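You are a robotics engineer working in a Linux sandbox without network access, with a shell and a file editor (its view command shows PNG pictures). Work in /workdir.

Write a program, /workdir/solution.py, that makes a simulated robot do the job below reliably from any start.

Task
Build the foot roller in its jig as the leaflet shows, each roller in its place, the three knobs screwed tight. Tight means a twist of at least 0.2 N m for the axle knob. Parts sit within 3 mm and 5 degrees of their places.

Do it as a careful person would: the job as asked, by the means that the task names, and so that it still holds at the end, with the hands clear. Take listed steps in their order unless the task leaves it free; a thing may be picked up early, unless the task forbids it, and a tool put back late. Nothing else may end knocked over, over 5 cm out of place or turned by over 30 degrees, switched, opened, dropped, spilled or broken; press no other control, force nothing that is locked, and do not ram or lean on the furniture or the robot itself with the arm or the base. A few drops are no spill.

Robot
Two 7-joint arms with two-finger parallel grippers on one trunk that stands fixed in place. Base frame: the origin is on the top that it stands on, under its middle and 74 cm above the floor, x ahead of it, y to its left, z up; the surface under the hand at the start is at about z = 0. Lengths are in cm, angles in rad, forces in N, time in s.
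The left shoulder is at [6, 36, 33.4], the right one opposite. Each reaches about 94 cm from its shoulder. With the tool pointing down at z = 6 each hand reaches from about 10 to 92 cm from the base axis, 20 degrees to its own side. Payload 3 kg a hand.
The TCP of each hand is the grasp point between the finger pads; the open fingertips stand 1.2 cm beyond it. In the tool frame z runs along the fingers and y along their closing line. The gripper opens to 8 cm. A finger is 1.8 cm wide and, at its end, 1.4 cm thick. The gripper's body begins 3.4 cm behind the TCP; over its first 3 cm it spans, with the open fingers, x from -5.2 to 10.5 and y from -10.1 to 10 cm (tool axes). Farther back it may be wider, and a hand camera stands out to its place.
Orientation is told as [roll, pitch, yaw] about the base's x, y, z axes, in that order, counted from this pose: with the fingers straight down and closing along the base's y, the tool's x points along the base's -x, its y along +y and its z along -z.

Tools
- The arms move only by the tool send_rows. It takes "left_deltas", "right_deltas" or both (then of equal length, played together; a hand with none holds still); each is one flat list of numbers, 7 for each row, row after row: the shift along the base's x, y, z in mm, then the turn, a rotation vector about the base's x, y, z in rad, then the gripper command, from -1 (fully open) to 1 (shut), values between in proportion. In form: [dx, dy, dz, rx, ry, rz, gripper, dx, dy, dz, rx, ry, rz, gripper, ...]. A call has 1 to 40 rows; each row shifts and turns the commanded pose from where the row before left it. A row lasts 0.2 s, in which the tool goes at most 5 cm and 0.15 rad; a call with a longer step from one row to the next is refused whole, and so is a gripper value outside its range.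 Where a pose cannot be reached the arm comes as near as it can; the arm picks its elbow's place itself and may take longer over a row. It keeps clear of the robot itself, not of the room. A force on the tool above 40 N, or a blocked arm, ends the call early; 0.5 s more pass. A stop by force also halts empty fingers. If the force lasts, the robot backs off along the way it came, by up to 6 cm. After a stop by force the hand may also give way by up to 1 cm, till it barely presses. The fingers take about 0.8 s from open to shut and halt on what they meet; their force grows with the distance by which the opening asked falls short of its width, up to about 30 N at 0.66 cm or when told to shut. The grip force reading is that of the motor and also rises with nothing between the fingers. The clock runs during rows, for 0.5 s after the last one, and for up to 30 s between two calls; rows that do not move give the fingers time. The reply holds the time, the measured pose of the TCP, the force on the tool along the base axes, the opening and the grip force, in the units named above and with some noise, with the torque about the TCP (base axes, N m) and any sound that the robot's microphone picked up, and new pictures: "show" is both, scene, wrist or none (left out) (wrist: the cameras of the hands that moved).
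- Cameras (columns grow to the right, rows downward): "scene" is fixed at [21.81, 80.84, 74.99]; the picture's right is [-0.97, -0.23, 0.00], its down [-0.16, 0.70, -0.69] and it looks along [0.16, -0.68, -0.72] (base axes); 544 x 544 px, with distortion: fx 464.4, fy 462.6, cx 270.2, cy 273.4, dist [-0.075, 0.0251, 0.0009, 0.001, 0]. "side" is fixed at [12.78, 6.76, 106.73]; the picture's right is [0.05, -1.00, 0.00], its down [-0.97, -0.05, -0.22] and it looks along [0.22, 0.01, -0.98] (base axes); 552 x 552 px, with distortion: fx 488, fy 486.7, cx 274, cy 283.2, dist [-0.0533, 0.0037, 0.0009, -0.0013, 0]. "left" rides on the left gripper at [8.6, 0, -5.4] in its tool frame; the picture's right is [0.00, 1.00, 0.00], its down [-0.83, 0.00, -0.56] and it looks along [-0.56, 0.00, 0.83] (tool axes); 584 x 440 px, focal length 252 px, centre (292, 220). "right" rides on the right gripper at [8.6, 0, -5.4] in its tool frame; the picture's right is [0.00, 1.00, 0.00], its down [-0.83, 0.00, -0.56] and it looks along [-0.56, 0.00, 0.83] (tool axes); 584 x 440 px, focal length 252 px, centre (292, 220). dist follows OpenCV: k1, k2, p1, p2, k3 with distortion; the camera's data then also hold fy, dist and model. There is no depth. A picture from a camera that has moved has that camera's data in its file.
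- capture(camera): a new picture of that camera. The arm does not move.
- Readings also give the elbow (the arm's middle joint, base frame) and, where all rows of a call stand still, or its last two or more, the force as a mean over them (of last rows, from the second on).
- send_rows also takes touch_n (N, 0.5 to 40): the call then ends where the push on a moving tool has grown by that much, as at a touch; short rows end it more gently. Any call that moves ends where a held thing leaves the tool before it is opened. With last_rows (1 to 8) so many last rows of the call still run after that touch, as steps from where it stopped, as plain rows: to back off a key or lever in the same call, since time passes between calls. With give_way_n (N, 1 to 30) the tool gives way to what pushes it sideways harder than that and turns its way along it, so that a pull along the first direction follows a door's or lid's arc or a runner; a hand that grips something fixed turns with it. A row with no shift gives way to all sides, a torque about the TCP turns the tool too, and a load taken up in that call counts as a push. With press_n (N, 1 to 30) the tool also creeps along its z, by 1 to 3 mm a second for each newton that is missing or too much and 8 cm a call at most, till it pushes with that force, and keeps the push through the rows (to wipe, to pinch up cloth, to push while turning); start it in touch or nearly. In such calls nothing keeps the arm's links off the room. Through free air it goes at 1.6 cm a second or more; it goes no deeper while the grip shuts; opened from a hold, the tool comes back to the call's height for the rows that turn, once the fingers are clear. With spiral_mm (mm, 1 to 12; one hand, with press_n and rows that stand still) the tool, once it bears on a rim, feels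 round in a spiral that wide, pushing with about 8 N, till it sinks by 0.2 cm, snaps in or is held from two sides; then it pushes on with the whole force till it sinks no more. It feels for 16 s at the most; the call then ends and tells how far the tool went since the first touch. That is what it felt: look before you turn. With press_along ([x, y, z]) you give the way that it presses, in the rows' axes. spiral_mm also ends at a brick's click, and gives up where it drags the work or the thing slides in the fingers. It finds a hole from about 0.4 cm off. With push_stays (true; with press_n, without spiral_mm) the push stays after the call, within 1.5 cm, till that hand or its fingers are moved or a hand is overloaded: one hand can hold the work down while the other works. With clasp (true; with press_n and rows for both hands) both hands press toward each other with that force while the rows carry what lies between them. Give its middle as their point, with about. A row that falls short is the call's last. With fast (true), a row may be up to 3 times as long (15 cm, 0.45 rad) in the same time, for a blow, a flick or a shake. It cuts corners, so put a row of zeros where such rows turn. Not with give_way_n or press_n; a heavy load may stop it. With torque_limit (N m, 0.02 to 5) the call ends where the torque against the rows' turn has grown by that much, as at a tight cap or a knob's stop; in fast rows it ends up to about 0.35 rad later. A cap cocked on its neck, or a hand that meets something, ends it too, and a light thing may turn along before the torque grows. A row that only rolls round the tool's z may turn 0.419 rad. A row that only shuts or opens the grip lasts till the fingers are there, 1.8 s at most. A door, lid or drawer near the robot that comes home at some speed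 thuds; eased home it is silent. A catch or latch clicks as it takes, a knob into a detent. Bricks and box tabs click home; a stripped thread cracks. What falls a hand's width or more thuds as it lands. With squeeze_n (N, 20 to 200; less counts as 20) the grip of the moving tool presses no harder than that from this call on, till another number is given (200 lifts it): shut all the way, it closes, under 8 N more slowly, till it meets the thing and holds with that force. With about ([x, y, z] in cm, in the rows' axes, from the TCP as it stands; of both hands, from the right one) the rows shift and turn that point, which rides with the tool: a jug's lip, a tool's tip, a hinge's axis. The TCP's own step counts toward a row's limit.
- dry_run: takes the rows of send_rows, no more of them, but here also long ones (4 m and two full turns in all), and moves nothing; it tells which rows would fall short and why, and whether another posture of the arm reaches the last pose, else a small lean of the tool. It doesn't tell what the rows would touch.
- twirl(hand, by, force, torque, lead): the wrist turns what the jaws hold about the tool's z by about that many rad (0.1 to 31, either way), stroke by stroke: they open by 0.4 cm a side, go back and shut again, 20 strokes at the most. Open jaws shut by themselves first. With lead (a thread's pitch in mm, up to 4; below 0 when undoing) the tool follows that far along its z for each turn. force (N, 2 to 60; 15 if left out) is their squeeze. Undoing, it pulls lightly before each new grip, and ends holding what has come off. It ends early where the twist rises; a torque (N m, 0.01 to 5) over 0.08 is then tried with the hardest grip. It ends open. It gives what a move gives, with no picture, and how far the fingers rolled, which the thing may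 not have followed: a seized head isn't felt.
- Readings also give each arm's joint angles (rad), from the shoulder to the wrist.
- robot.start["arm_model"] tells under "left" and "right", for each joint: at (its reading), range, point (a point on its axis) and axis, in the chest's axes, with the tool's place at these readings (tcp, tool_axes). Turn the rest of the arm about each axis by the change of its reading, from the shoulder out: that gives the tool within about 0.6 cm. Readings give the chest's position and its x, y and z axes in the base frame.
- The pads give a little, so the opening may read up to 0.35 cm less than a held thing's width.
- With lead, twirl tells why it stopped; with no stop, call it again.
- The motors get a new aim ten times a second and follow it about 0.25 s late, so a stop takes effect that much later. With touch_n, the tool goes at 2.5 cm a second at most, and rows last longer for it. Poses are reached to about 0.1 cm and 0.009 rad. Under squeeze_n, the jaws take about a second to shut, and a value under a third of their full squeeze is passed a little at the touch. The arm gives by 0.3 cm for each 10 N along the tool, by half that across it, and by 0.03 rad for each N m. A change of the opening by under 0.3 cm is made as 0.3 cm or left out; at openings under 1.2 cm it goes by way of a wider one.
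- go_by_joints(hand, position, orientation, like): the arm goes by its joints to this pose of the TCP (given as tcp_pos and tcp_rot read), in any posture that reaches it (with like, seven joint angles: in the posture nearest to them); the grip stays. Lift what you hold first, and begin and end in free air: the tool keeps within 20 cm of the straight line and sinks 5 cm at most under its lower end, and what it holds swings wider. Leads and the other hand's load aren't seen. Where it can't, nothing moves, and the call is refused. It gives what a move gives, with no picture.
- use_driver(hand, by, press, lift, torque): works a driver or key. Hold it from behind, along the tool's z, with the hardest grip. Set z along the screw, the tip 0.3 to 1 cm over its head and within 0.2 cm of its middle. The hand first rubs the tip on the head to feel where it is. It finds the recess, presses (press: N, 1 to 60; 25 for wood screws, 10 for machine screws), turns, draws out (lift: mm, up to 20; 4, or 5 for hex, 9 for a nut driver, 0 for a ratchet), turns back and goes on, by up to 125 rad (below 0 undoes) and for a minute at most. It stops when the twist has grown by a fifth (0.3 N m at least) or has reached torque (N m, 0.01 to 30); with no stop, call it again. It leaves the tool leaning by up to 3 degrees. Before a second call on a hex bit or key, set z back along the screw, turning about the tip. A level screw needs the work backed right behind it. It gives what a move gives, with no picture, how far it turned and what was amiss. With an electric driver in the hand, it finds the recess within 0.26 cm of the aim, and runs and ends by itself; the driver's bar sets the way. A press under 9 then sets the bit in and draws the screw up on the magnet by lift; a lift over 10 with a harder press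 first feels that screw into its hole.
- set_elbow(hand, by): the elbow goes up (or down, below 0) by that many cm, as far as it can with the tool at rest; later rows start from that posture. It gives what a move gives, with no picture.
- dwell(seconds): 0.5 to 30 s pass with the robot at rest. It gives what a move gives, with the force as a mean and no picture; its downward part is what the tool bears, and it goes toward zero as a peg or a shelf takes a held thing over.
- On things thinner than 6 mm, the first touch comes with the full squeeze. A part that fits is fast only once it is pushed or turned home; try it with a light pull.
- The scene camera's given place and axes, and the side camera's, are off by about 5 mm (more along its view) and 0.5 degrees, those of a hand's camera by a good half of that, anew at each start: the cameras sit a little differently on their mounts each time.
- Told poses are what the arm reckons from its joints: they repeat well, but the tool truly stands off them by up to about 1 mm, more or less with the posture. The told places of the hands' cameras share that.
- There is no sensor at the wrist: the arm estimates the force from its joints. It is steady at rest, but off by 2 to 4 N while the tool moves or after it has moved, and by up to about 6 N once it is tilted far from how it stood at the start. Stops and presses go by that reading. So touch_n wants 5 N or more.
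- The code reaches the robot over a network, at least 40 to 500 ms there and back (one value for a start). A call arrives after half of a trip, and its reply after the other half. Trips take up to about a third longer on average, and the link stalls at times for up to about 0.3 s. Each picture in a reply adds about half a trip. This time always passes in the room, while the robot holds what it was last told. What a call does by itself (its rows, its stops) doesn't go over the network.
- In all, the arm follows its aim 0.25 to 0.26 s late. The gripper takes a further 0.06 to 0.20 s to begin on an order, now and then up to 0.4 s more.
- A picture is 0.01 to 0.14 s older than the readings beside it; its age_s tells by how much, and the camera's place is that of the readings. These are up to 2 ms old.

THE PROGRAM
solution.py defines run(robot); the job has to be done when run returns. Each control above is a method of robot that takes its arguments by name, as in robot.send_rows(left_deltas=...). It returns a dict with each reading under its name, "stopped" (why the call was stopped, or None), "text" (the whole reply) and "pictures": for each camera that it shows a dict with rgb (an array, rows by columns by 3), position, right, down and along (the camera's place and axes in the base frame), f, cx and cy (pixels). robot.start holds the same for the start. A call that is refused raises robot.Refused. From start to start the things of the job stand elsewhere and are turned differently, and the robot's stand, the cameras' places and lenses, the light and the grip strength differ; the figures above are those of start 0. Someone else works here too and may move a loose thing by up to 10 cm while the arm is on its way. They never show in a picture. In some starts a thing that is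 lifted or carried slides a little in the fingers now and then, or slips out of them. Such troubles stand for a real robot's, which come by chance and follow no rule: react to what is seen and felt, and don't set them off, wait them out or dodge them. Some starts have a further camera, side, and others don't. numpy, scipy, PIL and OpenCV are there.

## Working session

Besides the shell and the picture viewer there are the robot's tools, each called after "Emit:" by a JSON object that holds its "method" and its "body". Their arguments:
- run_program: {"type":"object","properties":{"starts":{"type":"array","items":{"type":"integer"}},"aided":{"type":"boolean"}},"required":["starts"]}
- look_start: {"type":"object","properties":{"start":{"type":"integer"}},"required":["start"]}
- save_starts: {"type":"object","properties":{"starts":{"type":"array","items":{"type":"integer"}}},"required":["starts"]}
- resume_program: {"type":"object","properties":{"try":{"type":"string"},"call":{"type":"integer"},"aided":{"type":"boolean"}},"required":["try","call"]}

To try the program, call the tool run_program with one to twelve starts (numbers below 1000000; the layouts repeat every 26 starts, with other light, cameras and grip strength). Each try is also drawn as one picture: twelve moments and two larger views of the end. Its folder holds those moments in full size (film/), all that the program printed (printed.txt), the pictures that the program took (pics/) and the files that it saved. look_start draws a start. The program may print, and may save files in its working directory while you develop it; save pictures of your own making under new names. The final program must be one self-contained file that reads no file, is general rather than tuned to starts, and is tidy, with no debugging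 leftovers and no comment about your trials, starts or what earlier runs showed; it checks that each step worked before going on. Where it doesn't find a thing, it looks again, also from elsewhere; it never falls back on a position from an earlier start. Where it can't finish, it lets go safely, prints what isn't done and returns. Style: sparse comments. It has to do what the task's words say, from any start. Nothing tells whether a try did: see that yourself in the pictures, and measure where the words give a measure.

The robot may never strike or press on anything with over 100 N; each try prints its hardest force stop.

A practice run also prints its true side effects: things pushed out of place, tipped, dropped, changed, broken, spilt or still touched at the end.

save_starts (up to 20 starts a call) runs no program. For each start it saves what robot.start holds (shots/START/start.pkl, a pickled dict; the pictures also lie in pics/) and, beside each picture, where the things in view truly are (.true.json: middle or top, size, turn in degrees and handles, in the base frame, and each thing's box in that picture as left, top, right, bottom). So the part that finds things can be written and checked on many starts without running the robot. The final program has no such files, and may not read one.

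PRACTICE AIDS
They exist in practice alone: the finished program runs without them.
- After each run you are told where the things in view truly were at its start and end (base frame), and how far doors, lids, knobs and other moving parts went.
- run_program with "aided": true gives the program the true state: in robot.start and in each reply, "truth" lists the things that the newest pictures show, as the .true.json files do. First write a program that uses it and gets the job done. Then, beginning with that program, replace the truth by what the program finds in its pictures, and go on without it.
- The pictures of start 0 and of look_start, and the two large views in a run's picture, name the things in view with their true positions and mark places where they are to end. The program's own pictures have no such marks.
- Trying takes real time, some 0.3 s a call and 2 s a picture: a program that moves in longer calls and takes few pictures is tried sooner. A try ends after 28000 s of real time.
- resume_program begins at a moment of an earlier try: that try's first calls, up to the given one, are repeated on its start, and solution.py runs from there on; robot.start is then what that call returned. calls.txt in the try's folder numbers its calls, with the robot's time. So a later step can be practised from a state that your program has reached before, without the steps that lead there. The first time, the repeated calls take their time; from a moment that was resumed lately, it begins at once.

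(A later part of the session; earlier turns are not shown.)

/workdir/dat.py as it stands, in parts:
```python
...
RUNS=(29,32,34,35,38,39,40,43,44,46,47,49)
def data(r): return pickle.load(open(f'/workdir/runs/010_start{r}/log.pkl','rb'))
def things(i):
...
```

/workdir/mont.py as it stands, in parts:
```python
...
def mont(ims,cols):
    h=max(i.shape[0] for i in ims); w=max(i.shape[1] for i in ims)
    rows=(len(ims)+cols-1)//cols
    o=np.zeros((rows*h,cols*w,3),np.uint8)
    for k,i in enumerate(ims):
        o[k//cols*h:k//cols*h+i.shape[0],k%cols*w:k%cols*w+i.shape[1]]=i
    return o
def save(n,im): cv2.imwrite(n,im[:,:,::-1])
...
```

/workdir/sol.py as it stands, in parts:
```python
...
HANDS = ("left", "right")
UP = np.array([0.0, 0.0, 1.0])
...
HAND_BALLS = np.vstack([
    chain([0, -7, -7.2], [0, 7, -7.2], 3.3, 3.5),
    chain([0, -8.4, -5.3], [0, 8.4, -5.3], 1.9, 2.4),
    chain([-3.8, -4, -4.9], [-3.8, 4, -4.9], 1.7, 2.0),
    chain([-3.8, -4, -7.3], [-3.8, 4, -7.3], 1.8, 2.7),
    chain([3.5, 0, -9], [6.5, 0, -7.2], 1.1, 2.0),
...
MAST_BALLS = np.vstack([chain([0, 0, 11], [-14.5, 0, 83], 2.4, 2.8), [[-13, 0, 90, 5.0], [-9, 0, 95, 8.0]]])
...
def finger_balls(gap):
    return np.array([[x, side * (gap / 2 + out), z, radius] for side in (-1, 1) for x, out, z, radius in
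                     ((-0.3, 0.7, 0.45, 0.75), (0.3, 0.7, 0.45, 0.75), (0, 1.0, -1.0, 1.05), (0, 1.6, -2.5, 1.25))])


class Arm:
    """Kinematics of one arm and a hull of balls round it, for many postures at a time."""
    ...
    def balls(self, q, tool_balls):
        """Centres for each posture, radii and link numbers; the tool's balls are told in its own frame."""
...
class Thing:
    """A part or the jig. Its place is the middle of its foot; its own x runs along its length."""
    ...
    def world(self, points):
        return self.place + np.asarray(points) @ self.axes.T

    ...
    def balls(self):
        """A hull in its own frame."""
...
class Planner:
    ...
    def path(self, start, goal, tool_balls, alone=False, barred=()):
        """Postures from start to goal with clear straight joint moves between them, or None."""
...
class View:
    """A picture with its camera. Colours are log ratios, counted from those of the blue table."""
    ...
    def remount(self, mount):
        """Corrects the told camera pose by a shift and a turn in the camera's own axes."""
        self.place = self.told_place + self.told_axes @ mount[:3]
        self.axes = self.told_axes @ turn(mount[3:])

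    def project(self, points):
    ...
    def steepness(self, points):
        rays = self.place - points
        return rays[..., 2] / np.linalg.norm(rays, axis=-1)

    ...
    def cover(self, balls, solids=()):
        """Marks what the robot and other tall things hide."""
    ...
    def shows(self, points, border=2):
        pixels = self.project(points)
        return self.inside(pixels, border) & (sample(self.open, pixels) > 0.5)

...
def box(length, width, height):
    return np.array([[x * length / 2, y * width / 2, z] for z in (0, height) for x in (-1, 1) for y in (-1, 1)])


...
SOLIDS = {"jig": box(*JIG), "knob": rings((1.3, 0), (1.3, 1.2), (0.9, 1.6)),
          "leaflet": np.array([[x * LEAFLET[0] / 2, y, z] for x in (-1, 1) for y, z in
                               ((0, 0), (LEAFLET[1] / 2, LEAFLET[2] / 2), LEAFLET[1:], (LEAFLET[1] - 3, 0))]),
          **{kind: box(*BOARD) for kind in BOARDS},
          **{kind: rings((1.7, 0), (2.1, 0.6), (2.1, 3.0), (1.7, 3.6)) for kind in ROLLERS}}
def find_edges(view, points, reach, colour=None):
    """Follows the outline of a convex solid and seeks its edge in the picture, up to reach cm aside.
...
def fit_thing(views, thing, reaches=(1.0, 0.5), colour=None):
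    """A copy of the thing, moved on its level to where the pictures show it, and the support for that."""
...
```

```bash
cd /workdir && cat src/g_hand.py exp2.py dat.py lay.py t7.py mont.py
```

```text
class Hand:
    """One arm: its readings, the pose last asked of it, and its moves."""

    def __init__(self, robot, name, room):
        self.robot, self.name = robot, name
        self.arm = Arm(robot.start, name)
        self.planner = Planner(self.arm, room)
        self.other = None
        self.mount = np.zeros(6)
        self.opening = 8.0
        self.load = np.zeros((0, 4))
        self.read(robot.start)
        self.aim = self.place, self.axes

    def read(self, reply):
        self.place = np.array(reply[self.name + "_tcp_pos"])
        self.axes = Rotation.from_euler("xyz", reply[self.name + "_tcp_rot"]).as_matrix() @ DOWN_POSE
        self.q = np.array(reply[self.name + "_joint angles"])
        self.gap = reply[self.name + "_finger_gap"]
        self.moment = np.array(reply[self.name + "_moment"])
        return reply

    def tool_balls(self):
        return np.vstack([HAND_BALLS, finger_balls(max(self.gap, self.opening)), self.load])

    def hull(self, q=None, tool_balls=None):
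        centres, radii, _ = self.arm.balls(self.q if q is None else q,
                                           self.tool_balls() if tool_balls is None else tool_balls)
        return np.c_[centres.reshape(-1, 3), np.tile(radii, len(centres))]

    def look(self):
        return View(self.robot.capture(camera=self.name)["pictures"][self.name], self.mount)

    def rows(self, shift, twist=np.zeros(3), count=1, **options):
        row = [*(10 * shift / count), *(twist / count), 1 - self.opening / 4]
        return self.read(self.robot.send_rows(**{self.name + "_deltas": [float(v) for v in row] * count}, **options))

    def line(self, place, axes=None, step=3.5, **options):
        """Goes straight to a pose; False if something stopped it on the way."""
        start, axes = self.aim[0], self.aim[1] if axes is None else axes
        shift, twist = place - start, Rotation.from_matrix(axes @ self.aim[1].T).as_rotvec()
        count = int(np.clip(np.ceil(max(np.linalg.norm(shift) / step, np.linalg.norm(twist) / 0.1)), 1, 40))
        stopped = self.rows(shift, twist, count, **options)["stopped"]
        if stopped or np.linalg.norm(self.place - place) > 0.5:
            part = np.clip((self.place - start) @ shift / max(shift @ shift, 1e-6), 0, 1)
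            self.aim = start + part * shift, turn(part * twist) @ self.aim[1]
            return False
        self.aim = np.array(place), axes
        return True

    def grip(self, opening):
        self.opening = opening
        self.rows(np.zeros(3))

    def hop(self, q, place, axes):
        angles = Rotation.from_matrix(axes @ DOWN_POSE).as_euler("xyz")
        reply = self.read(self.robot.go_by_joints(hand=self.name, position=place.tolist(),
                                                  orientation=angles.tolist(), like=q.tolist()))
        arrived = not reply["stopped"] and np.linalg.norm(self.place - place) < 0.6
        self.aim = (place, axes) if arrived else (self.place, self.axes)
        if not arrived:
            raise Trouble(f"the {self.name} arm was stopped on its way: {reply['stopped']}")

    def stages(self, a, b):
        """Splits a joint move until each piece stays near its straight line."""
        way = self.arm.forward(np.linspace(a, b, 9))[0]
        bulge = np.linalg.norm(way - np.linspace(way[0], way[-1], 9), axis=1).max()
        if bulge < 9 and way[:, 2].min() > min(way[0, 2], way[-1, 2]) - 2.5 and np.abs(b - a).max() < 3.0:
            return [b]
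        return self.stages(a, (a + b) / 2) + self.stages((a + b) / 2, b)

    def travel(self, goal, pose=None, then=None, polite=False):
        """Goes to a posture through free air. The other arm makes room, also for the postures in then."""
        barred = []
        while len(barred) < 4:
            if not polite:
                path = self.planner.path(self.q, goal, self.tool_balls(), True, barred)
                if path is None:
                    break
                swept = [self.planner.sweep(a, b)[::3] for a, b in zip(path, path[1:])]
                self.other.avoid(self.hull(np.vstack(swept + [goal] + ([] if then is None else [then]))))
            self.planner.other = self.other.hull()
            path = self.planner.path(self.q, goal, self.tool_balls(), False, barred)
            if path is None:
                break
            try:
                for a, b in zip(path, path[1:]):
                    for q in self.stages(a, b):
                        places, axes = self.arm.forward(q)
                        self.hop(q, *(pose if pose and q is goal else (places[0], axes[0])))
                return
            except self.robot.Refused:
                barred.append((self.q, b))
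        raise Trouble(f"the {self.name} arm finds no clear way")

    def avoid(self, balls):
        """Moves this arm out of the way of the given balls, if it is in it."""
        def gaps(q):
            centres, radii, link = self.arm.balls(q, self.tool_balls())
            lower = ball_gaps(centres[:, link == 1], radii[link == 1], balls)
            return np.minimum(ball_gaps(centres[:, link > 1], radii[link > 1], balls), 3 * lower)

        balls = balls[np.unique(np.round(balls / 2.5), axis=0, return_index=True)[1]]
        if gaps(self.q)[0] > 4.5:
            return
        self.planner.other = self.other.hull()
        nodes = self.planner.free_nodes(self.tool_balls(), self.q[6])
        room = gaps(nodes)
        merit = np.minimum(room, 6) + 0.3 * np.minimum(room, 20) - np.linalg.norm((nodes - self.q) * JOINT_WEIGHT, axis=1)
        for k in np.argsort(-merit)[:4]:
            if room[k] > gaps(self.q)[0] + 0.5 and self.planner.path(self.q, nodes[k], self.tool_balls()):
                return self.travel(nodes[k], polite=True)


import pickle,time
WALL_NORMALS=np.array([heading(a)[:2] for a in np.radians(np.arange(-100,100.1,2.5))])
GRID=np.stack([*np.meshgrid(np.arange(-20,100,.5),np.arange(-110,110,.5),indexing='ij'),np.zeros((240,440))],-1)
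class Survey:
    def __init__(self,robot):
        self.robot=robot;self.room=Room();self.hands=[Hand(robot,h,self.room) for h in HANDS]
        for h,o in (self.hands,self.hands[::-1]):
            h.other=o;h.planner.other_foot=np.vstack([o.arm.hull[o.arm.link==0],[[*o.arm.shoulder,6.8]]])
        b=np.vstack([h.hull() for h in self.hands])
        self.reach=(b[:,:2]@WALL_NORMALS.T+b[:,3:]).max(0)+2
        self.table=np.zeros(GRID.shape[:2],bool)
    def take(self,view):
        px=view.project(GRID);t=cv2.morphologyEx(view.colour('table').astype('u1'),cv2.MORPH_OPEN,np.ones((7,7),'u1'))
        n,lab,st,_=cv2.connectedComponentsWithStats(t);t=(t>0)&(st[lab,4]>1500)
        seen=(sample(t,px)>.99)&view.inside(px)&(view.steepness(GRID)>.42)
        self.table|=seen
        if seen.any():
            P=GRID[seen][::3];e=2.5-.018*np.linalg.norm(P-view.place,axis=1)/view.steepness(P);self.reach=np.maximum(self.reach,(P[:,:2]@WALL_NORMALS.T+e[:,None]).max(0))
        self.room.walls=np.c_[WALL_NORMALS,self.reach]
def run(robot):
    import glob,os,sys
    sys.stdout=open('out.txt','w',1)
    sys.path.insert(0,'/workdir');from lay import jig
    i=int(os.getcwd().split('start')[-1]);J=jig(i)
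    S=Survey(robot);log=[]
    for p in robot.start['pictures'].values(): S.take(View(p))
    print('walls',S.reach[[4,22,40,58,76]].round(0))
    for h in S.hands:
        h.opening=8;h.line(h.place*[1,1,0]+UP*37)
    cells=GRID[::8,::8].reshape(-1,3)
    w=np.exp(-(np.hypot((cells[:,0]-28)/38,cells[:,1]/70))**6)
    for n in range(5):
        t0=time.process_time()
        live=(S.room.wall_distance(cells)>-12)&(w>.01)
        ww=(w*np.where(S.table[::8,::8].ravel(),.3,1))[live];best=[]
        for h in S.hands:
            nodes=h.planner.free_nodes(h.tool_balls(),alone=True);nodes=nodes[np.abs(nodes[:,2])<.1];nodes=nodes[h.arm.forward(nodes)[0][:,1]*np.sign(h.arm.shoulder[1])>-3]
            P,A=h.arm.forward(nodes);C=P+A@CAMERA_PLACE;R=A@CAMERA_AXES
            d=cells[live]-C[:,None];l=d@R
            good=(np.abs(l[...,0])<1.05*l[...,2])&(l[...,1]>-.8*l[...,2])&(l[...,1]<.25*l[...,2])&(-d[...,2]>.62*np.linalg.norm(d,axis=2))
            sc=((good*np.minimum(1,55**2/(d**2).sum(2)))@ww)/(1+.15*np.abs(nodes-h.q).max(1));k=sc.argmax();best.append((sc[k],h,nodes[k],good[k]))
        sc,h,q,good=max(best,key=lambda b:b[0])
        try: h.travel(q)
        except Trouble as e: print(e)
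        w[np.flatnonzero(live)[good]]*=.15
        r=robot.capture(camera=h.name);S.take(View(r['pictures'][h.name]));log.append(('survey',h.name,r['pictures'][h.name],[x.q for x in S.hands]))
        print(n,h.name,h.place,round(yaw_of(h.axes),1),round(sc),'cpu',round(time.process_time()-t0,1),S.reach[[4,22,40,58,76]].round(0))
    from mont import truth
    for t in truth(i%26):
        n=t['name'];c=np.array([*t['centre'][:2],0]);yaw=np.radians(t['yaw'])
        if 'leaflet' in n:
            f=heading(yaw+np.pi/2)
            if f[0]<0: f=-f;yaw+=np.pi
            S.room.leaflet=Thing('leaflet',c-f*19.3/2,yaw)
        else: S.room.things.append(Thing({'axle knob':'knob'}.get(n,n.replace(' roller','')),c,yaw))
    for h in S.hands:
        for k,z in ((0,20),(1,31),(2,20),(3,14),(2,31),(1,16)):
            for dz in (0,6,12):
                p=np.array([J[0],J[1],z+dz]);ax=tool_axes(J[2]+k*np.pi/2);q,ok=h.arm.inverse(np.tile(p,(3,1)),ax,np.array([0,-.5,.5]))
                ok&=h.planner.slack(q,h.tool_balls(),alone=True)>0
                if ok.any(): break
            else: print('no view',h.name,k);continue
            try: h.travel(q[ok][0],(p,ax))
            except Trouble as e: print(e);continue
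            r=robot.capture(camera=h.name);log.append(('jig',h.name,r['pictures'][h.name],[x.q for x in S.hands]))
    pickle.dump((robot.start,log),open('log.pkl','wb'))
from mont import *; from sol import *; from lay import jig
import t5
RUNS=(29,32,34,35,38,39,40,43,44,46,47,49)
def data(r): return pickle.load(open(f'/workdir/runs/010_start{r}/log.pkl','rb'))
def things(i):
    out=[];x,y,a=jig(i);out.append(Thing('jig',[x,y,0],a))
    for t in truth(i%26):
        n=t['name'];c=np.array([*t['centre'][:2],0]);yaw=np.radians(t['yaw'])
        if 'leaflet' in n:
            f=heading(yaw+np.pi/2)
            if f[0]<0: f=-f;yaw+=np.pi
            out.append(Thing('leaflet',c-f*19.3/2,yaw))
        else: out.append(Thing({'axle knob':'knob'}.get(n,n.replace(' roller','')),c,yaw))
    return out
np.set_printoptions(precision=2,suppress=True,linewidth=170)
from mont import *
JC={0:(37.47,16.01),1:(37.3,-5),2:(38,4.5),3:(38.5,-14),4:(38.7,15.6),5:(37.8,5.6),6:(38,0.8),7:(38,18.5),8:(37.5,-12.5),9:(39,-25),10:(37.8,17),11:(37.5,12),12:(38,16),13:(37,0.3),14:(37.8,5),15:(38,4.7),16:(37.3,4),17:(37.5,17),18:(38.4,12),19:(38,-23.7),20:(37.8,16.5),21:(32.5,-4.4),22:(36.8,-5.3),23:(37.3,-22.5),24:(37.8,11.3),25:(37.8,9)}
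def jig(i): return (*JC[i%26], -np.pi/4 if i%26==8 else np.pi/2)
if __name__=='__main__':
  ims=[]
  k=2.2
  for i in range(26):
    im=np.full((int(105*k),int(150*k),3),230,'u1');im[:,-1]=0;im[-1]=0
    P=lambda x,y:(int((75-y)*k),int((90-x)*k))
    def R(x,y,a,L,W,c):
        pts=[P(x+np.cos(a)*u*L/2-np.sin(a)*v*W/2,y+np.sin(a)*u*L/2+np.cos(a)*v*W/2) for u,v in((1,1),(-1,1),(-1,-1),(1,-1))]
        cv2.fillPoly(im,[np.array(pts)],c)
    T=truth(i);s=load(i)
    for t in T:
        x,y,_=t['centre'];n=t['name']
        if 'roller' in n and 'leaf' not in n: cv2.circle(im,P(x,y),int(2.2*k),{'f':(220,170,60),'s':(0,160,0),'r':(130,50,0)}[n[0]],-1)
        elif 'knob' in n: cv2.circle(im,P(x,y),3,(0,0,0),-1)
        else: R(x,y,np.radians(t['yaw']),*t['size'][:2],{'a':(255,0,0),'s':(255,140,0),'f':(160,160,200)}[n[0]])
    R(*jig(i),22.4,9.6,(255,255,255))
    for h in('left','right'):
        p=np.array(s['arm_model'][h]['point'][0])+s['chest position'];cv2.circle(im,P(*p[:2]),int(8*k),(90,90,90),1)
        q=s[h+'_tcp_pos'];cv2.drawMarker(im,P(*q[:2]),(255,0,255),0,8)
    cv2.circle(im,P(0,0),int(5*k),(0,0,90),1)
    cv2.putText(im,f'{i} n={len(T)}',(3,14),0,.5,(0,0,0),1);ims.append(im)
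  save('v/a.png',mont(ims,5))
from dat import *
from multiprocessing import Pool
def calib(V,J,H=.8,free=True):
    def model(v):
        for w in V: w.remount(v[:6])
        return Thing('jig',[v[6],v[7],0],v[8]).world(box(v[9],v[10],H))
    g=np.r_[np.zeros(6),J.place[:2],J.yaw,JIG[:2]]
    return fit_outline(V,model,g,(1.5,.8,.4,.3),doubt=[.4]*3+[.01]*3+[5,5,1]+[.3 if free else .001]*2)
def one(r):
    st,log=data(r);T=things(r);arms=[Arm(st,h) for h in HANDS];out=[];res=[]
    tb=np.vstack([HAND_BALLS,finger_balls(8)])
    for hand in HANDS:
        V=[]
        for k,h,p,qs in log:
            if k!='jig' or h!=hand: continue
            v=View(p);B=[MAST_BALLS]
            for a,q in zip(arms,qs):
                c,rr,_=a.balls(q,tb);B.append(np.c_[c[0],rr])
            v.cover(np.vstack(B));V.append(v)
        J,_=fit_thing(V[:2],T[0],(2,1))
        x4,s4=calib(V[:4],J);x,s=calib(V,J)
        Jx=Thing('jig',[x[6],x[7],0],x[8]);dev=[]
        for v in V:
            y,_=fit_outline([v],lambda u:Thing('jig',[u[0],u[1],0],u[2]).world(box(x[9],x[10],.8)),x[6:9],(.4,.3));dev.append(y-x[6:9])
        dev=np.array(dev)
        out.append(f'{r} {hand[0]} n{len(V)} s{s:.2f} m{x[:3]*10}{np.degrees(x[3:6])} J{x[6:8]} {np.degrees(x[8]):.2f} {x[9:]} d4 {(x4-x)[[0,1,2,6,7]]*10} dev {np.abs(dev[:,:2]).max()*10:.1f}mm {np.degrees(np.abs(dev[:,2]).max()):.2f}')
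        for v in V:
            for t in T[1:]:
                if t.kind!='leaflet' and v.shows(t.world(SOLIDS[t.kind]),4).all() and v.steepness(t.place)>.7:
                    f,s=fit_thing([v],t)
                    d=(t.place-v.place)*[1,1,0];d/=np.linalg.norm(d)
                    if s>.6: res.append((t.kind,(f.place-t.place)@d,(f.place-t.place)@np.cross(UP,d),v.steepness(t.place),np.degrees(f.yaw-t.yaw)))
    return '\n'.join(out),res
O=Pool(2).map(one,RUNS);print('\n'.join(o[0] for o in O));R=sum((o[1] for o in O),[])
for k in (*BOARDS,*ROUND):
  for lo,hi in((.7,.87),(.87,1)):
    a=np.array([x[1:] for x in R if x[0]==k and lo<x[3]<=hi]).reshape(-1,4);print(k,lo,len(a),'bias mm',a[:,:2].mean(0)*10,'sd',a[:,:2].std(0)*10,a[:,3].std() if k in BOARDS else '')
import sys,pickle,numpy as np,cv2
def load(i): return pickle.load(open(f'/workdir/shots/{i}/start.pkl','rb'))
def mont(ims,cols):
    h=max(i.shape[0] for i in ims); w=max(i.shape[1] for i in ims)
    rows=(len(ims)+cols-1)//cols
    o=np.zeros((rows*h,cols*w,3),np.uint8)
    for k,i in enumerate(ims):
        o[k//cols*h:k//cols*h+i.shape[0],k%cols*w:k%cols*w+i.shape[1]]=i
    return o
def save(n,im): cv2.imwrite(n,im[:,:,::-1])
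import json
def truth(i):
    s=load(i);T={}
    for c in s['pictures']:
        for t in json.load(open(f'/workdir/shots/{i}/pics/000_{c}.true.json'))['things']:
            T[(t['name'],tuple(t['centre']))]=t
    return list(T.values())
def project(p,P):
    P=np.asarray(P,float)
    d=P-np.asarray(p['position'])
    z=d@np.asarray(p['along']);x=d@np.asarray(p['right'])/z;y=d@np.asarray(p['down'])/z
    if 'dist' in p:
        k1,k2,p1,p2,k3=p['dist'];r2=x*x+y*y;g=1+k1*r2+k2*r2*r2+k3*r2**3
        x,y=x*g+2*p1*x*y+p2*(r2+2*x*x),y*g+p1*(r2+2*y*y)+2*p2*x*y
    return np.stack([p['cx']+p['f']*x,p['cy']+p.get('fy',p['f'])*y],-1),z
def rect(p,o,u,v,w,h):
    a,b=np.meshgrid(np.arange(w),np.arange(h))
    P=np.asarray(o)+a[...,None]*np.asarray(u)+b[...,None]*np.asarray(v)
    uv,z=project(p,P);uv[z<0]=-100
    return cv2.remap(p['rgb'],uv[...,0].astype('f4'),uv[...,1].astype('f4'),cv2.INTER_CUBIC)
def pic(run,n,cam='left'):
    p=json.load(open(f'/workdir/runs/{run}/pics/{n:03d}_{cam}.json'))
    for k in('position','right','down','along'): p[k]=np.array(p[k])
    p['rgb']=cv2.imread(f'/workdir/runs/{run}/pics/{n:03d}_{cam}.png')[:,:,::-1].copy(); return p
import glob,os
def allpics(run,cam='left'): return sorted(int(os.path.basename(f).split('_')[0]) for f in glob.glob(f'/workdir/runs/{run}/pics/*_{cam}.png'))
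def sheet(run,cam='left',ns=None,cols=4,k=.75,crop=None,out='v/a.png'):
    ims=[]
    for n in ns or allpics(run,cam)[1:]:
        im=pic(run,n,cam)['rgb']
        if crop: im=im[crop[1]:crop[3],crop[0]:crop[2]]
        im=cv2.resize(im,None,fx=k,fy=k,interpolation=cv2.INTER_AREA if k<1 else cv2.INTER_CUBIC);cv2.putText(im,str(n),(3,16),0,.6,(255,255,0),2);ims.append(im)
    save(out,mont(ims,cols))
```

```bash
cd /workdir && cat > v/j.py <<'E'
import sys;sys.path.insert(0,'/workdir')
from dat import *
st,log=data(29)
ims=[p['rgb'] for k,h,p,qs in log if k=='jig' and h=='left']
save('v/a.png',mont(ims,3))
E
python v/j.py; cat start0/pics/000_left.json; cat shots/0/pics/000_side.true.json | head -c 1500
```

```text
{"position": [45.29, 36.54, 36.53], "right": [-0.0002, 1.0, 0.0004], "down": [0.8279, -0.0001, 0.5609], "along": [0.5609, 0.0004, -0.8279], "f": 251.7, "cx": 292.0, "cy": 220.0, "age_s": 0.042}{"time_s": 0.0, "things": [{"name": "axle board", "centre": [33.8, 34.6, 7.5], "size": [17.6, 5.2, 15.0], "yaw": -173.0, "tilt": 0, "foot_top_z": [0.0, 15.1], "box": [136, 243, 168, 328]}, {"name": "side board", "centre": [34.3, 48.4, 0.8], "size": [17.6, 5.2, 1.6], "yaw": 15.0, "tilt": 0, "foot_top_z": [0.0, 1.6], "box": [77, 242, 112, 323]}, {"name": "fluted roller", "centre": [24.9, -8.1, 1.8], "size": [4.4, 4.4, 3.6], "yaw": 139.0, "tilt": 0, "foot_top_z": [0.0, 3.6], "box": [335, 327, 357, 348]}, {"name": "studded roller", "centre": [36.6, -26.4, 1.8], "size": [4.4, 4.4, 3.6], "yaw": 96.0, "tilt": 0, "foot_top_z": [0.0, 3.6], "box": [418, 278, 442, 300]}, {"name": "fluted roller", "centre": [19.8, -28.3, 1.8], "size": [4.4, 4.4, 3.6], "yaw": 54.0, "tilt": 0, "foot_top_z": [0.0, 3.6], "box": [427, 356, 451, 376]}, {"name": "studded roller", "centre": [37.7, -4.0, 1.8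], "size": [4.4, 4.4, 3.6], "yaw": 166.0, "tilt": 0, "foot_top_z": [0.0, 3.6], "box": [319, 268, 339, 290]}, {"name": "ridged roller", "centre": [46.9, 1.3, 1.8], "size": [4.4, 4.4, 3.6], "yaw": -2.0, "tilt": 0, "foot_top_z": [0.0, 3.6], "box": [296, 227, 317, 250]}, {"name": "studded roller", "centre": [24.3, 6.3, 1.8], "size": [4.4, 4.4, 3.6], "yaw": 34.0, "tilt": 0, "foot_top_z": [0.0, 3.6], "box": [269, 325, 289, 348]}, {"name": "fluted roller", "centre": [11.4, 15.0, 1.8], "size": [4.4, 4.4, 3.6], "yaw": 180.0, "tilt": 0, "foot_top_z": [0.0, 3.6], "box": [223, 384, 246, 406]}, {"name": "studded roller", "
```

View /workdir/v/a.png

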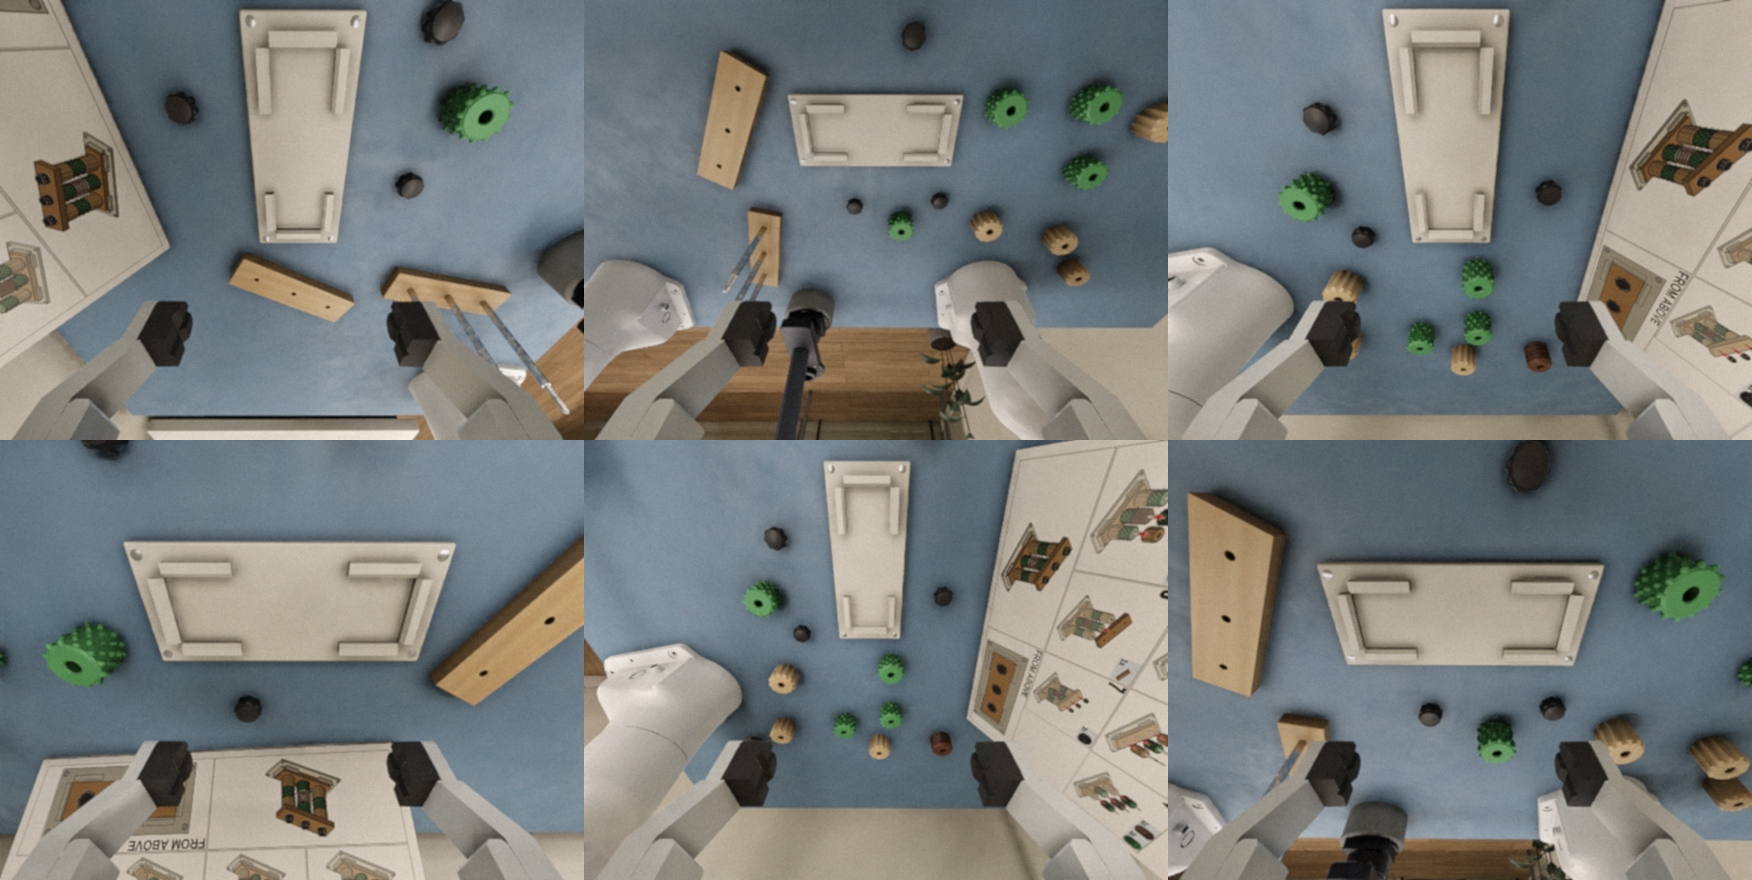

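```bash
cd /workdir && cat > v/j.py <<'E'
import sys;sys.path.insert(0,'/workdir')
from dat import *
st,log=data(29)
P=[p for k,h,p,qs in log if k=='jig' and h=='left']
ims=[cv2.resize(P[3]['rgb'][90:240,110:300],None,fx=5,fy=5,interpolation=cv2.INTER_CUBIC),cv2.resize(P[0]['rgb'][0:150,220:410],None,fx=5,fy=5,interpolation=cv2.INTER_CUBIC)]
save('v/a.png',mont(ims,2))
im=P[3]['rgb'].astype(float)
print(im[95:112,270:310].mean(1).round(0).T)
print(im[212:230,270:310].mean(1).round(0).T)
print(im[212:230,270:310].mean(1)@[-1,0,1])
print(im[95:112,270:310].mean(1)@[-1,0,1])
E
python v/j.py
```

```text
[[ 91.  87.  84.  81.  80.  87. 110. 149. 185. 202. 203. 200. 198. 198. 197. 197. 198.]
 [106. 102.  98.  94.  91.  93. 110. 144. 177. 192. 193. 189. 187. 187. 187. 187. 187.]
 [117. 113. 109. 105. 100.  98. 107. 136. 165. 179. 179. 174. 171. 171. 171. 171. 171.]]
[[187. 186. 185. 185. 186. 186. 187. 179. 146.  96.  68.  65.  66.  68.  71.  76.  79.  80.]
 [175. 174. 173. 174. 175. 175. 175. 169. 139.  96.  74.  76.  79.  81.  85.  90.  94.  95.]
 [157. 156. 156. 156. 157. 157. 158. 153. 128.  92.  78.  84.  88.  90.  94.  99. 103. 105.]]
[-29.38 -29.18 -28.95 -28.95 -29.5  -29.4  -29.03 -26.03 -17.2   -3.88  10.05  18.45  21.65  22.15  22.7   23.5   24.1   24.25]
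[ 26.58  26.12  25.88  24.15  19.85  10.7   -2.78 -13.85 -20.17 -23.4  -24.53 -25.77 -26.5  -26.18 -26.05 -26.12 -26.28]
```

View /workdir/v/a.png

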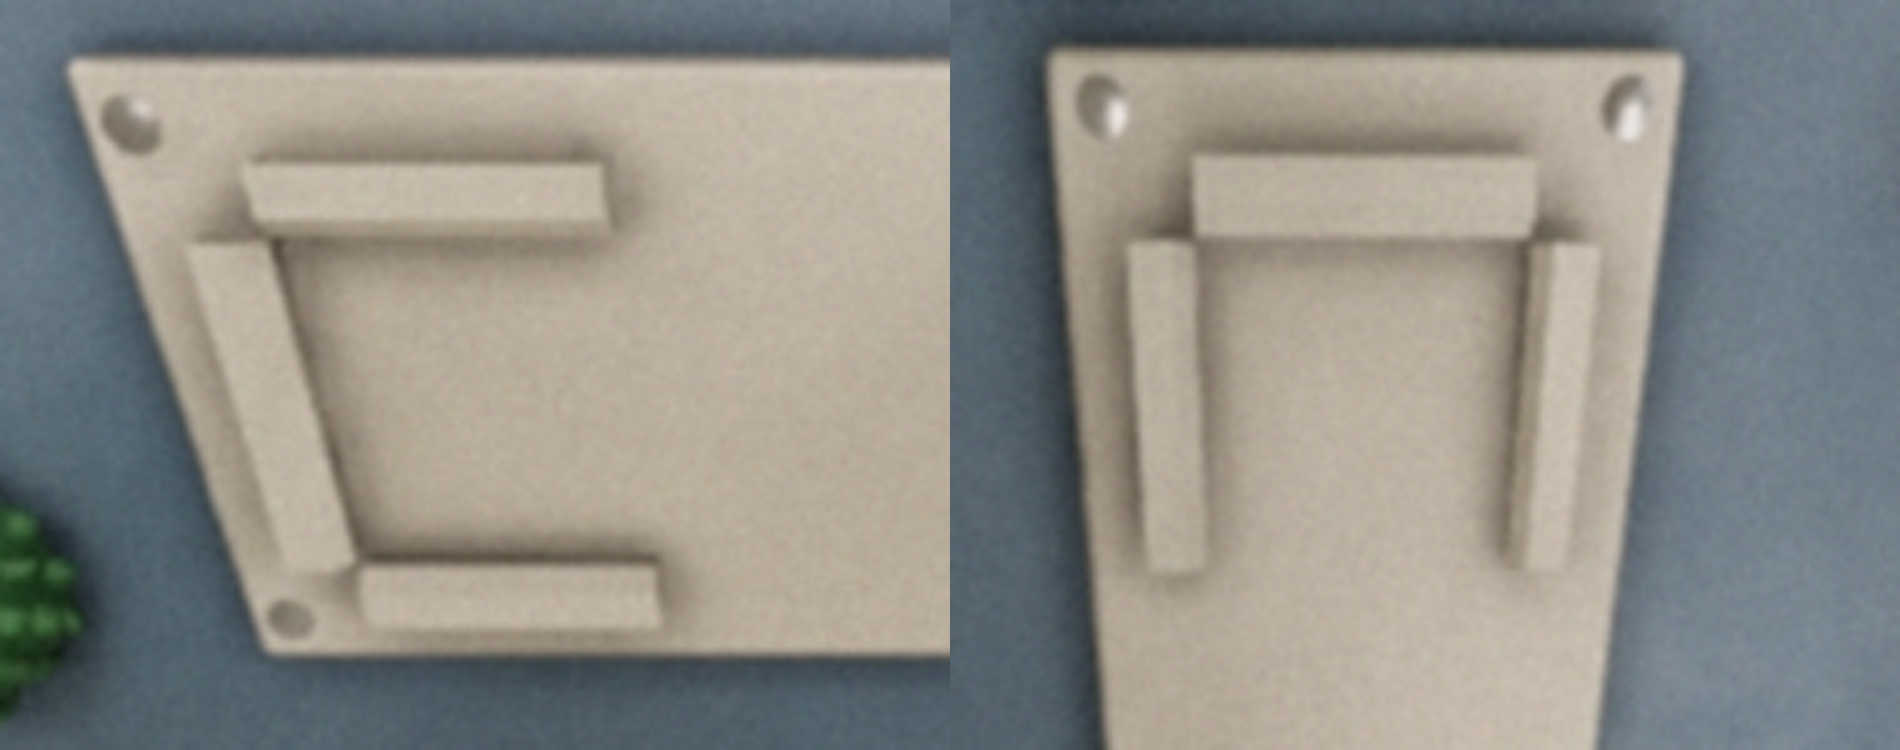

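```bash
cd /workdir && cat src/*.py > sol.py && cat > t7.py <<'E'
from dat import *
from multiprocessing import Pool
import sys
def calib(V,J,H,free,bias,size,top):
    v=np.r_[np.zeros(6),J.place[:2],J.yaw,size,0.];g=v.copy()
    doubt=np.array([.3,.3,.5]+[.006]*3+[5,5,1]+[.3 if free else .001]*2+[1. if bias else .001])
    def solid(v):
        for w in V: w.remount(v[:6])
        b=box(v[9],v[10],H)
        return Thing('jig',[v[6],v[7],0],v[8]).world(b[4:] if top else b)
    for reach in (1.5,.8,.4,.3):
        P=solid(v);seen=[(w,*find_edges(w,P,reach)) for w in V]
        def mis(t):
            P=solid(t)
            return np.concatenate([((w.project(W[f]@P)-e[f])*n[f]).sum(1)+t[11] for w,W,n,e,f in seen])
        wgt=1
        for it in range(2):
            r=mis(v);wgt=1/np.sqrt(1+(r/max(.4,reach*2.5))**2)
            v=least_squares(lambda t:np.r_[mis(t)*wgt*.35,(t-g)/doubt],v,x_scale=doubt,max_nfev=6).x
    r=mis(v);solid(v)
    return v,np.median(np.abs(r))
def one(a):
    r,img,H,free,bias,size,top=a
    st,log=data(r);T=things(r);arms=[Arm(st,h) for h in HANDS];out=[];res=[]
    tb=np.vstack([HAND_BALLS,finger_balls(8)])
    for hand in HANDS:
        V=[]
        for k,h,p,qs in log:
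            if k!='jig' or h!=hand: continue
            v=View(p);B=[MAST_BALLS]
            for a,q in zip(arms,qs):
                c,rr,_=a.balls(q,tb);B.append(np.c_[c[0],rr])
            v.cover(np.vstack(B));V.append(v)
        J,_=fit_thing(V[:2],T[0],(2,1))
        keep=[v.coolness for v in V]
        if img=='b':
            for v in V: v.coolness=np.ascontiguousarray(-v.rgb[...,:2].mean(2))
        x,s=calib(V,J,H,free,bias,size,top)
        for v,c in zip(V,keep): v.coolness=c
        out.append(np.r_[x[:3]*10,np.degrees(x[3:6]),x[9:],s,x[6:8],np.degrees(x[8])])
        for v in V:
            for t in T[1:]:
                if t.kind in('knob','studded','side board') and v.shows(t.world(SOLIDS[t.kind]),4).all() and v.steepness(t.place)>.7:
                    f,s=fit_thing([v],t)
                    d=(t.place-v.place)*[1,1,0];d/=np.linalg.norm(d)
                    if s>.6: res.append((t.kind,(f.place-t.place)@d,(f.place-t.place)@np.cross(UP,d),v.steepness(t.place),np.degrees(f.yaw-t.yaw)))
    return out,res
if __name__=='__main__':
  for cfg in eval(sys.argv[1]):
    O=Pool(2).map(one,[(r,*cfg) for r in RUNS]);X=np.array(sum((o[0] for o in O),[]));R=sum((o[1] for o in O),[])
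    print(cfg,'\n mean',X[:,:10].mean(0),'\n sd  ',X[:,:10].std(0),'LR',np.abs(X[::2,10:]-X[1::2,10:]).mean(0)*[10,10,1])
    s=''
    for k in ('knob','studded','side board'):
      for lo,hi in((.7,.87),(.87,1)):
        a=np.array([x[1:] for x in R if x[0]==k and lo<x[3]<=hi]).reshape(-1,4);s+=f' {k[:4]} {a[:,0].mean()*10:.1f}±{a[:,0].std()*10:.1f},{a[:,1].std()*10:.1f}'
    print(s)
E
python t7.py "[('c',.8,1,0,(22.4,9.6),0),('c',.8,1,1,(22.4,9.6),0),('b',.8,1,0,(22.4,9.6),0),('b',.8,1,1,(22.4,9.6),0),('b',.8,1,1,(22.4,9.6),1),('b',.6,1,1,(22.4,9.6),0),('c',.6,1,1,(22.4,9.6),0)]"
```

```text
('c', 0.8, 1, 0, (22.4, 9.6), 0) 
 mean [-0.31 -0.47 -2.92 -0.17 -0.03 -0.01 22.55  9.67  0.    0.18] 
 sd   [1.73 1.71 2.97 0.15 0.09 0.05 0.07 0.04 0.   0.03] LR [0.5  0.53 0.24]
 knob 1.8±1.3,1.0 knob 0.2±0.8,0.8 stud 1.6±0.9,1.1 stud 0.8±0.7,0.9 side 2.2±0.8,1.0 side 0.9±0.5,1.3
('c', 0.8, 1, 1, (22.4, 9.6), 0) 
 mean [-0.3  -0.43 -2.68 -0.16 -0.03 -0.01 22.48  9.6   0.28  0.17] 
 sd   [1.73 1.71 2.99 0.15 0.09 0.05 0.07 0.04 0.13 0.03] LR [0.5  0.53 0.24]
 knob 1.7±1.3,1.0 knob 0.2±0.8,0.7 stud 1.5±0.9,1.1 stud 0.8±0.7,0.8 side 2.1±0.8,0.9 side 0.9±0.5,1.2
('b', 0.8, 1, 0, (22.4, 9.6), 0) 
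 mean [-0.35 -0.76 -3.09 -0.19 -0.02 -0.   22.5   9.56 -0.    0.22] 
 sd   [1.71 1.71 3.07 0.17 0.09 0.05 0.07 0.03 0.   0.05] LR [0.49 0.55 0.24]
 knob 1.7±1.4,1.1 knob 0.2±0.8,0.9 stud 1.5±0.9,1.2 stud 0.7±0.6,0.9 side 1.8±0.8,1.0 side 0.8±0.5,1.5
('b', 0.8, 1, 1, (22.4, 9.6), 0) 
 mean [-0.35 -0.76 -3.14 -0.19 -0.02 -0.   22.51  9.57 -0.02  0.22] 
 sd   [1.71 1.72 3.04 0.16 0.08 0.05 0.08 0.05 0.15 0.05] LR [0.5  0.54 0.23]
 knob 1.7±1.4,1.1 knob 0.2±0.8,0.9 stud 1.5±0.9,1.2 stud 0.7±0.7,0.9 side 1.8±0.8,1.1 side 0.8±0.5,1.5
('b', 0.8, 1, 1, (22.4, 9.6), 1) 
 mean [-0.36  0.39 -1.19  0.02 -0.02 -0.   22.35  9.57  0.01  0.13] 
 sd   [1.72 1.68 2.94 0.15 0.09 0.05 0.06 0.03 0.11 0.03] LR [0.52 0.49 0.24]
 knob 1.0±1.2,1.0 knob 0.1±0.8,0.6 stud 0.7±0.8,1.0 stud 0.5±0.7,0.7 side 1.0±0.7,0.7 side 0.9±0.4,0.7
('b', 0.6, 1, 1, (22.4, 9.6), 0) 
 mean [-0.35 -1.56 -1.19 -0.14 -0.02 -0.01 22.49  9.58 -0.01  0.19] 
 sd   [1.72 1.73 3.03 0.17 0.09 0.05 0.07 0.04 0.14 0.03] LR [0.5  0.53 0.23]
 knob -0.0±1.3,1.1 knob -0.6±0.8,0.8 stud -0.3±0.9,1.0 stud -0.3±0.6,0.9 side 0.0±0.7,0.9 side 0.3±0.4,1.1
('c', 0.6, 1, 1, (22.4, 9.6), 0) 
 mean [-0.31 -1.15 -0.64 -0.09 -0.03 -0.01 22.45  9.61  0.29  0.14] 
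 sd   [1.74 1.7  2.98 0.15 0.09 0.06 0.07 0.03 0.12 0.03] LR [0.5  0.51 0.24]
 knob -0.0±1.2,1.0 knob -0.5±0.8,0.6 stud -0.4±0.8,0.9 stud -0.2±0.6,0.7 side 0.3±0.6,0.8 side 0.4±0.4,0.9
```

```bash
cd /workdir && python t7.py "[('b',.7,1,0,(22.4,9.6),1),('b',.7,0,0,(22.35,9.57),1),('b',.72,0,0,(22.4,9.6),1),('c',.6,1,0,(22.4,9.6),1),('c',.6,0,0,(22.5,9.66),0)]"
```

```text
('b', 0.7, 1, 0, (22.4, 9.6), 1) 
 mean [-0.36 -0.15 -0.45  0.02 -0.02 -0.   22.36  9.58  0.    0.13] 
 sd   [1.72 1.68 2.99 0.16 0.09 0.05 0.06 0.02 0.   0.03] LR [0.52 0.49 0.24]
 knob 0.3±1.2,1.0 knob -0.3±0.8,0.6 stud -0.1±0.8,0.9 stud -0.0±0.6,0.6 side 0.2±0.7,0.7 side 0.6±0.3,0.6
('b', 0.7, 0, 0, (22.35, 9.57), 1) 
 mean [-0.35 -0.16 -0.29  0.03 -0.02 -0.01 22.35  9.57  0.    0.14] 
 sd   [1.71 1.7  3.37 0.15 0.09 0.06 0.   0.   0.   0.03] LR [0.52 0.49 0.24]
 knob 0.2±1.0,1.0 knob -0.3±0.7,0.6 stud -0.2±0.7,1.0 stud -0.1±0.6,0.6 side 0.3±0.7,0.7 side 0.6±0.3,0.7
('b', 0.72, 0, 0, (22.4, 9.6), 1) 
 mean [-0.36 -0.03 -1.03  0.01 -0.02 -0.   22.4   9.6  -0.    0.14] 
 sd   [1.73 1.7  3.37 0.15 0.09 0.06 0.   0.   0.   0.03] LR [0.52 0.5  0.24]
 knob 0.6±1.0,1.0 knob -0.1±0.7,0.6 stud 0.3±0.7,1.0 stud 0.2±0.6,0.7 side 0.8±0.6,0.8 side 0.7±0.4,0.9
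('c', 0.6, 1, 0, (22.4, 9.6), 1) 
 mean [-0.35 -0.07  0.76  0.12 -0.02 -0.01 22.4   9.69  0.    0.17] 
 sd   [1.73 1.65 2.88 0.15 0.09 0.05 0.07 0.04 0.   0.03] LR [0.48 0.48 0.23]
 knob -0.5±1.1,1.0 knob -0.6±0.8,0.7 stud -1.0±1.0,0.9 stud -0.4±0.7,0.6 side -0.5±0.7,0.7 side 0.3±0.4,0.4
('c', 0.6, 0, 0, (22.5, 9.66), 0) 
 mean [-0.32 -1.19 -0.58 -0.09 -0.03 -0.01 22.5   9.66  0.    0.16] 
 sd   [1.72 1.74 3.39 0.15 0.09 0.06 0.   0.   0.   0.04] LR [0.5  0.5  0.24]
 knob -0.1±1.0,1.0 knob -0.6±0.8,0.6 stud -0.6±0.7,1.0 stud -0.3±0.6,0.7 side 0.2±0.6,0.8 side 0.4±0.4,1.0
```

```bash
cd /workdir && cat t5.py t6.py && cat exp1.py | head -80
```

```text
import time
from mont import load,truth; from lay import jig
from sol import *
def world(i):
    s=load(i);room=Room();x,y,a=jig(i);J=Thing('jig',[x,y,0],a);room.things.append(J)
    for t in truth(i):
        n=t['name'];c=np.array([*t['centre'][:2],0]);yaw=np.radians(t['yaw'])
        if 'leaflet' in n:
            f=heading(yaw+np.pi/2)
            if f[0]<0: f=-f;yaw+=np.pi
            room.leaflet=Thing('leaflet',c-f*19.3/2,yaw)
        else: room.things.append(Thing({'axle knob':'knob'}.get(n,n.replace(' roller','')),c,yaw))
    f=heading(a-np.pi/2)
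    if f[0]<0:f=-f
    r=np.array([f[1],-f[0],0])
    room.walls=np.array([[*f[:2],f@J.place+39],[*r[:2],r@J.place+67]])
    P={h:Planner(Arm(s,h),room) for h in HANDS}
    for h,o in (HANDS,HANDS[::-1]):
        a=P[o].arm;P[h].other_foot=P[h].other=np.vstack([a.hull[a.link==0],[[*a.shoulder,6.8]]])
    return s,room,J,P
GR={'knob':(1.5,4.8),'axle board':(13,3.5),'side board':(1.45,7),**{k:(2.7,6.2) for k in ROLLERS}}
def grasp(p,t,tilts,near):
    z,gap=GR[t.kind];yaws=t.yaw+np.arange(2)*np.pi if t.kind=='side board' else np.arange(24)*np.pi/12
    ax=np.array([tool_axes(y,k) for k in tilts for y in yaws]);c=np.repeat(6*np.abs(tilts),len(yaws))
    return p.approach(t.place+UP*z,ax,np.vstack([HAND_BALLS,finger_balls(gap)]),near,[t],c)
if __name__=='__main__':
  for i in range(26):
    t0=time.time();s,room,J,P=world(i);out=[]
    ab=[t for t in room.things if t.kind=='axle board'][0]
    for t in [ab]+[t for t in room.things if t not in(ab,J)]:
        g={h:grasp(P[h],t,[0],np.array(s[h+'_joint angles'])) for h in HANDS}
        if not any(v and v.cost<3.5 for v in g.values()):
            g2={h:grasp(P[h],t,[-.3,.25,.45,.65,.85],np.array(s[h+'_joint angles'])) for h in HANDS}
            f=lambda v:None if v is None else (round(v.cost,1),round(np.arccos(-v.axes[2,2]),2),round(v.postures[0][2],1),round(v.hover[2]))
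            out.append(f"   {t.kind} {t.place[:2]} {[f(v) for v in g.values()]} {[f(v) for v in g2.values()]}".replace('np.float64',''))
        if t is ab:
            ab.place=J.place+UP*.8;ab.yaw=J.yaw
    pl={h:P[h].approach(J.place+UP*13,np.array([tool_axes(J.yaw+k) for k in(0,np.pi)]),np.vstack([HAND_BALLS,finger_balls(6)]),np.array(s[h+'_joint angles']),[ab]) for h in HANDS}
    print(i,round(time.time()-t0,1),[v and round(float(v.cost),1) for v in pl.values()]);[print(o) for o in out]
from dat import *
import time,sys
from multiprocessing import Pool
def one(r):
    st,log=data(r);T=things(r);arms=[Arm(st,h) for h in HANDS];out=[]
    tb=np.vstack([HAND_BALLS,finger_balls(8)]);S=Scene();V=[]
    L=[(c,c,p,[np.array(st[h+'_joint angles']) for h in HANDS]) for c,p in st['pictures'].items()]+log
    for n,(k,h,p,qs) in enumerate(L):
        t0=time.time();v=View(p);B=[MAST_BALLS]
        for a,q in zip(arms,qs):
            c,rr,_=a.balls(q,tb);B.append(np.c_[c[0],rr])
        v.cover(np.vstack(B),S.screens());D=S.update(v);V.append(v)
        if S.leaflet is None and n>=5:
            S.leaflet=l=find_leaflet(V,S.table);t=[t for t in T if t.kind=='leaflet'][0]
            out.append(f' leaflet {n} '+(f'{(l.place-t.place)@t.axes} {np.degrees(wrap(l.yaw-t.yaw)):.1f} {np.r_[l.dbg]} {time.time()-t0:.1f}' if l else 'none'))
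        match=lambda d,T:[t for t in T if t.kind==d.kind and np.linalg.norm(t.place-d.place)<2.0]
        bad=[(d.kind,d.place[:2].round().tolist()) for d in S.things if not match(d,T)];mis=[t.kind for t in T if t.kind!='leaflet' and not match(t,S.things)]
        if bad or (mis and n>=5): out.append(f' {n} {k} false {bad} missing {mis if n>=5 else ""}')
    e=[np.linalg.norm(match(d,T)[0].place-d.place) for d in S.things if match(d,T)]
    return f'{r} maxerr {max(e):.2f} walls {S.walls[[4,40,76],2]}\n'+'\n'.join(out)
print('\n'.join(Pool(2).map(one,RUNS)))
def unrpy(R): return [float(x) for x in Rotation.from_matrix(R@DOWN_POSE).as_euler('xyz')]
def run(robot):
    import pickle
    st=robot.start;arms={h:Arm(st,h) for h in HANDS};out=[]
    def jump(h,p,R,sw=0):
        q,ok=arms[h].inverse(np.array(p,float),R,sw)
        r=robot.go_by_joints(hand=h,position=[float(x) for x in p],orientation=unrpy(R),like=[float(x) for x in q[0]]);return r
    robot.send_rows(left_deltas=[0,0,40,0,0,0,-.5]*2,right_deltas=[0,0,40,0,0,0,-.5]*2)
    r=jump('right',[40,-36,40],tool_axes(0))
    r=jump('left',[35,5,36],tool_axes(0));p0=np.array([35,5,36.])
    def probe(name,a,b,yaw,tilt=0):
        a=np.array(a,float);b=np.array(b,float);R=tool_axes(yaw,tilt)
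        rv=Rotation.from_matrix(R@tool_axes(0).T).as_rotvec()
        mid=np.array([a[0],a[1],36])
        rows=[*(mid-p0)*10,*rv,-.5]+[*(a-mid)*10,0,0,0,-.5]+[*(b-a)*10/36,0,0,0,-.5]*36
        d=robot.dry_run(left_deltas=[float(x) for x in rows]);out.append((name,a,b,R,d['text']))
        print(name,a,b,yaw,tilt,d['text'][:600].replace('\n',' | '))
    probe('pole',[22,0,30],[-6,0,30],np.pi/2)
    probe('pole2',[22,0,30],[-6,0,30],0)
    probe('bracket',[26,0,2.7],[8,0,2.7],np.pi)
    probe('bracket',[26,0,2.7],[8,0,2.7],-np.pi/2)
    probe('bracket side',[8,-18,2.7],[8,0,2.7],-np.pi/2)
    probe('other base',[28,-24,2.7],[12,-33,2.7],-np.pi/2)
    probe('other base',[28,-24,2.7],[12,-33,2.7],-np.pi)
    probe('other base',[6,-14,2.7],[6,-32,2.7],-np.pi/2)
    probe('other col',[6,-10,18],[6,-32,18],-np.pi/2)
    probe('own',[40,36,2.7],[13,36,2.7],0)
    probe('own',[40,36,2.7],[13,36,2.7],0,.4)
    probe('own',[36,36,2.7],[13,36,2.7],0,.7)
    probe('own',[36,36,13],[13,36,13],0,.7)
    probe('table',[36,0,6],[36,0,-3],0)
    pickle.dump((r,out),open('log.pkl','wb'))
```

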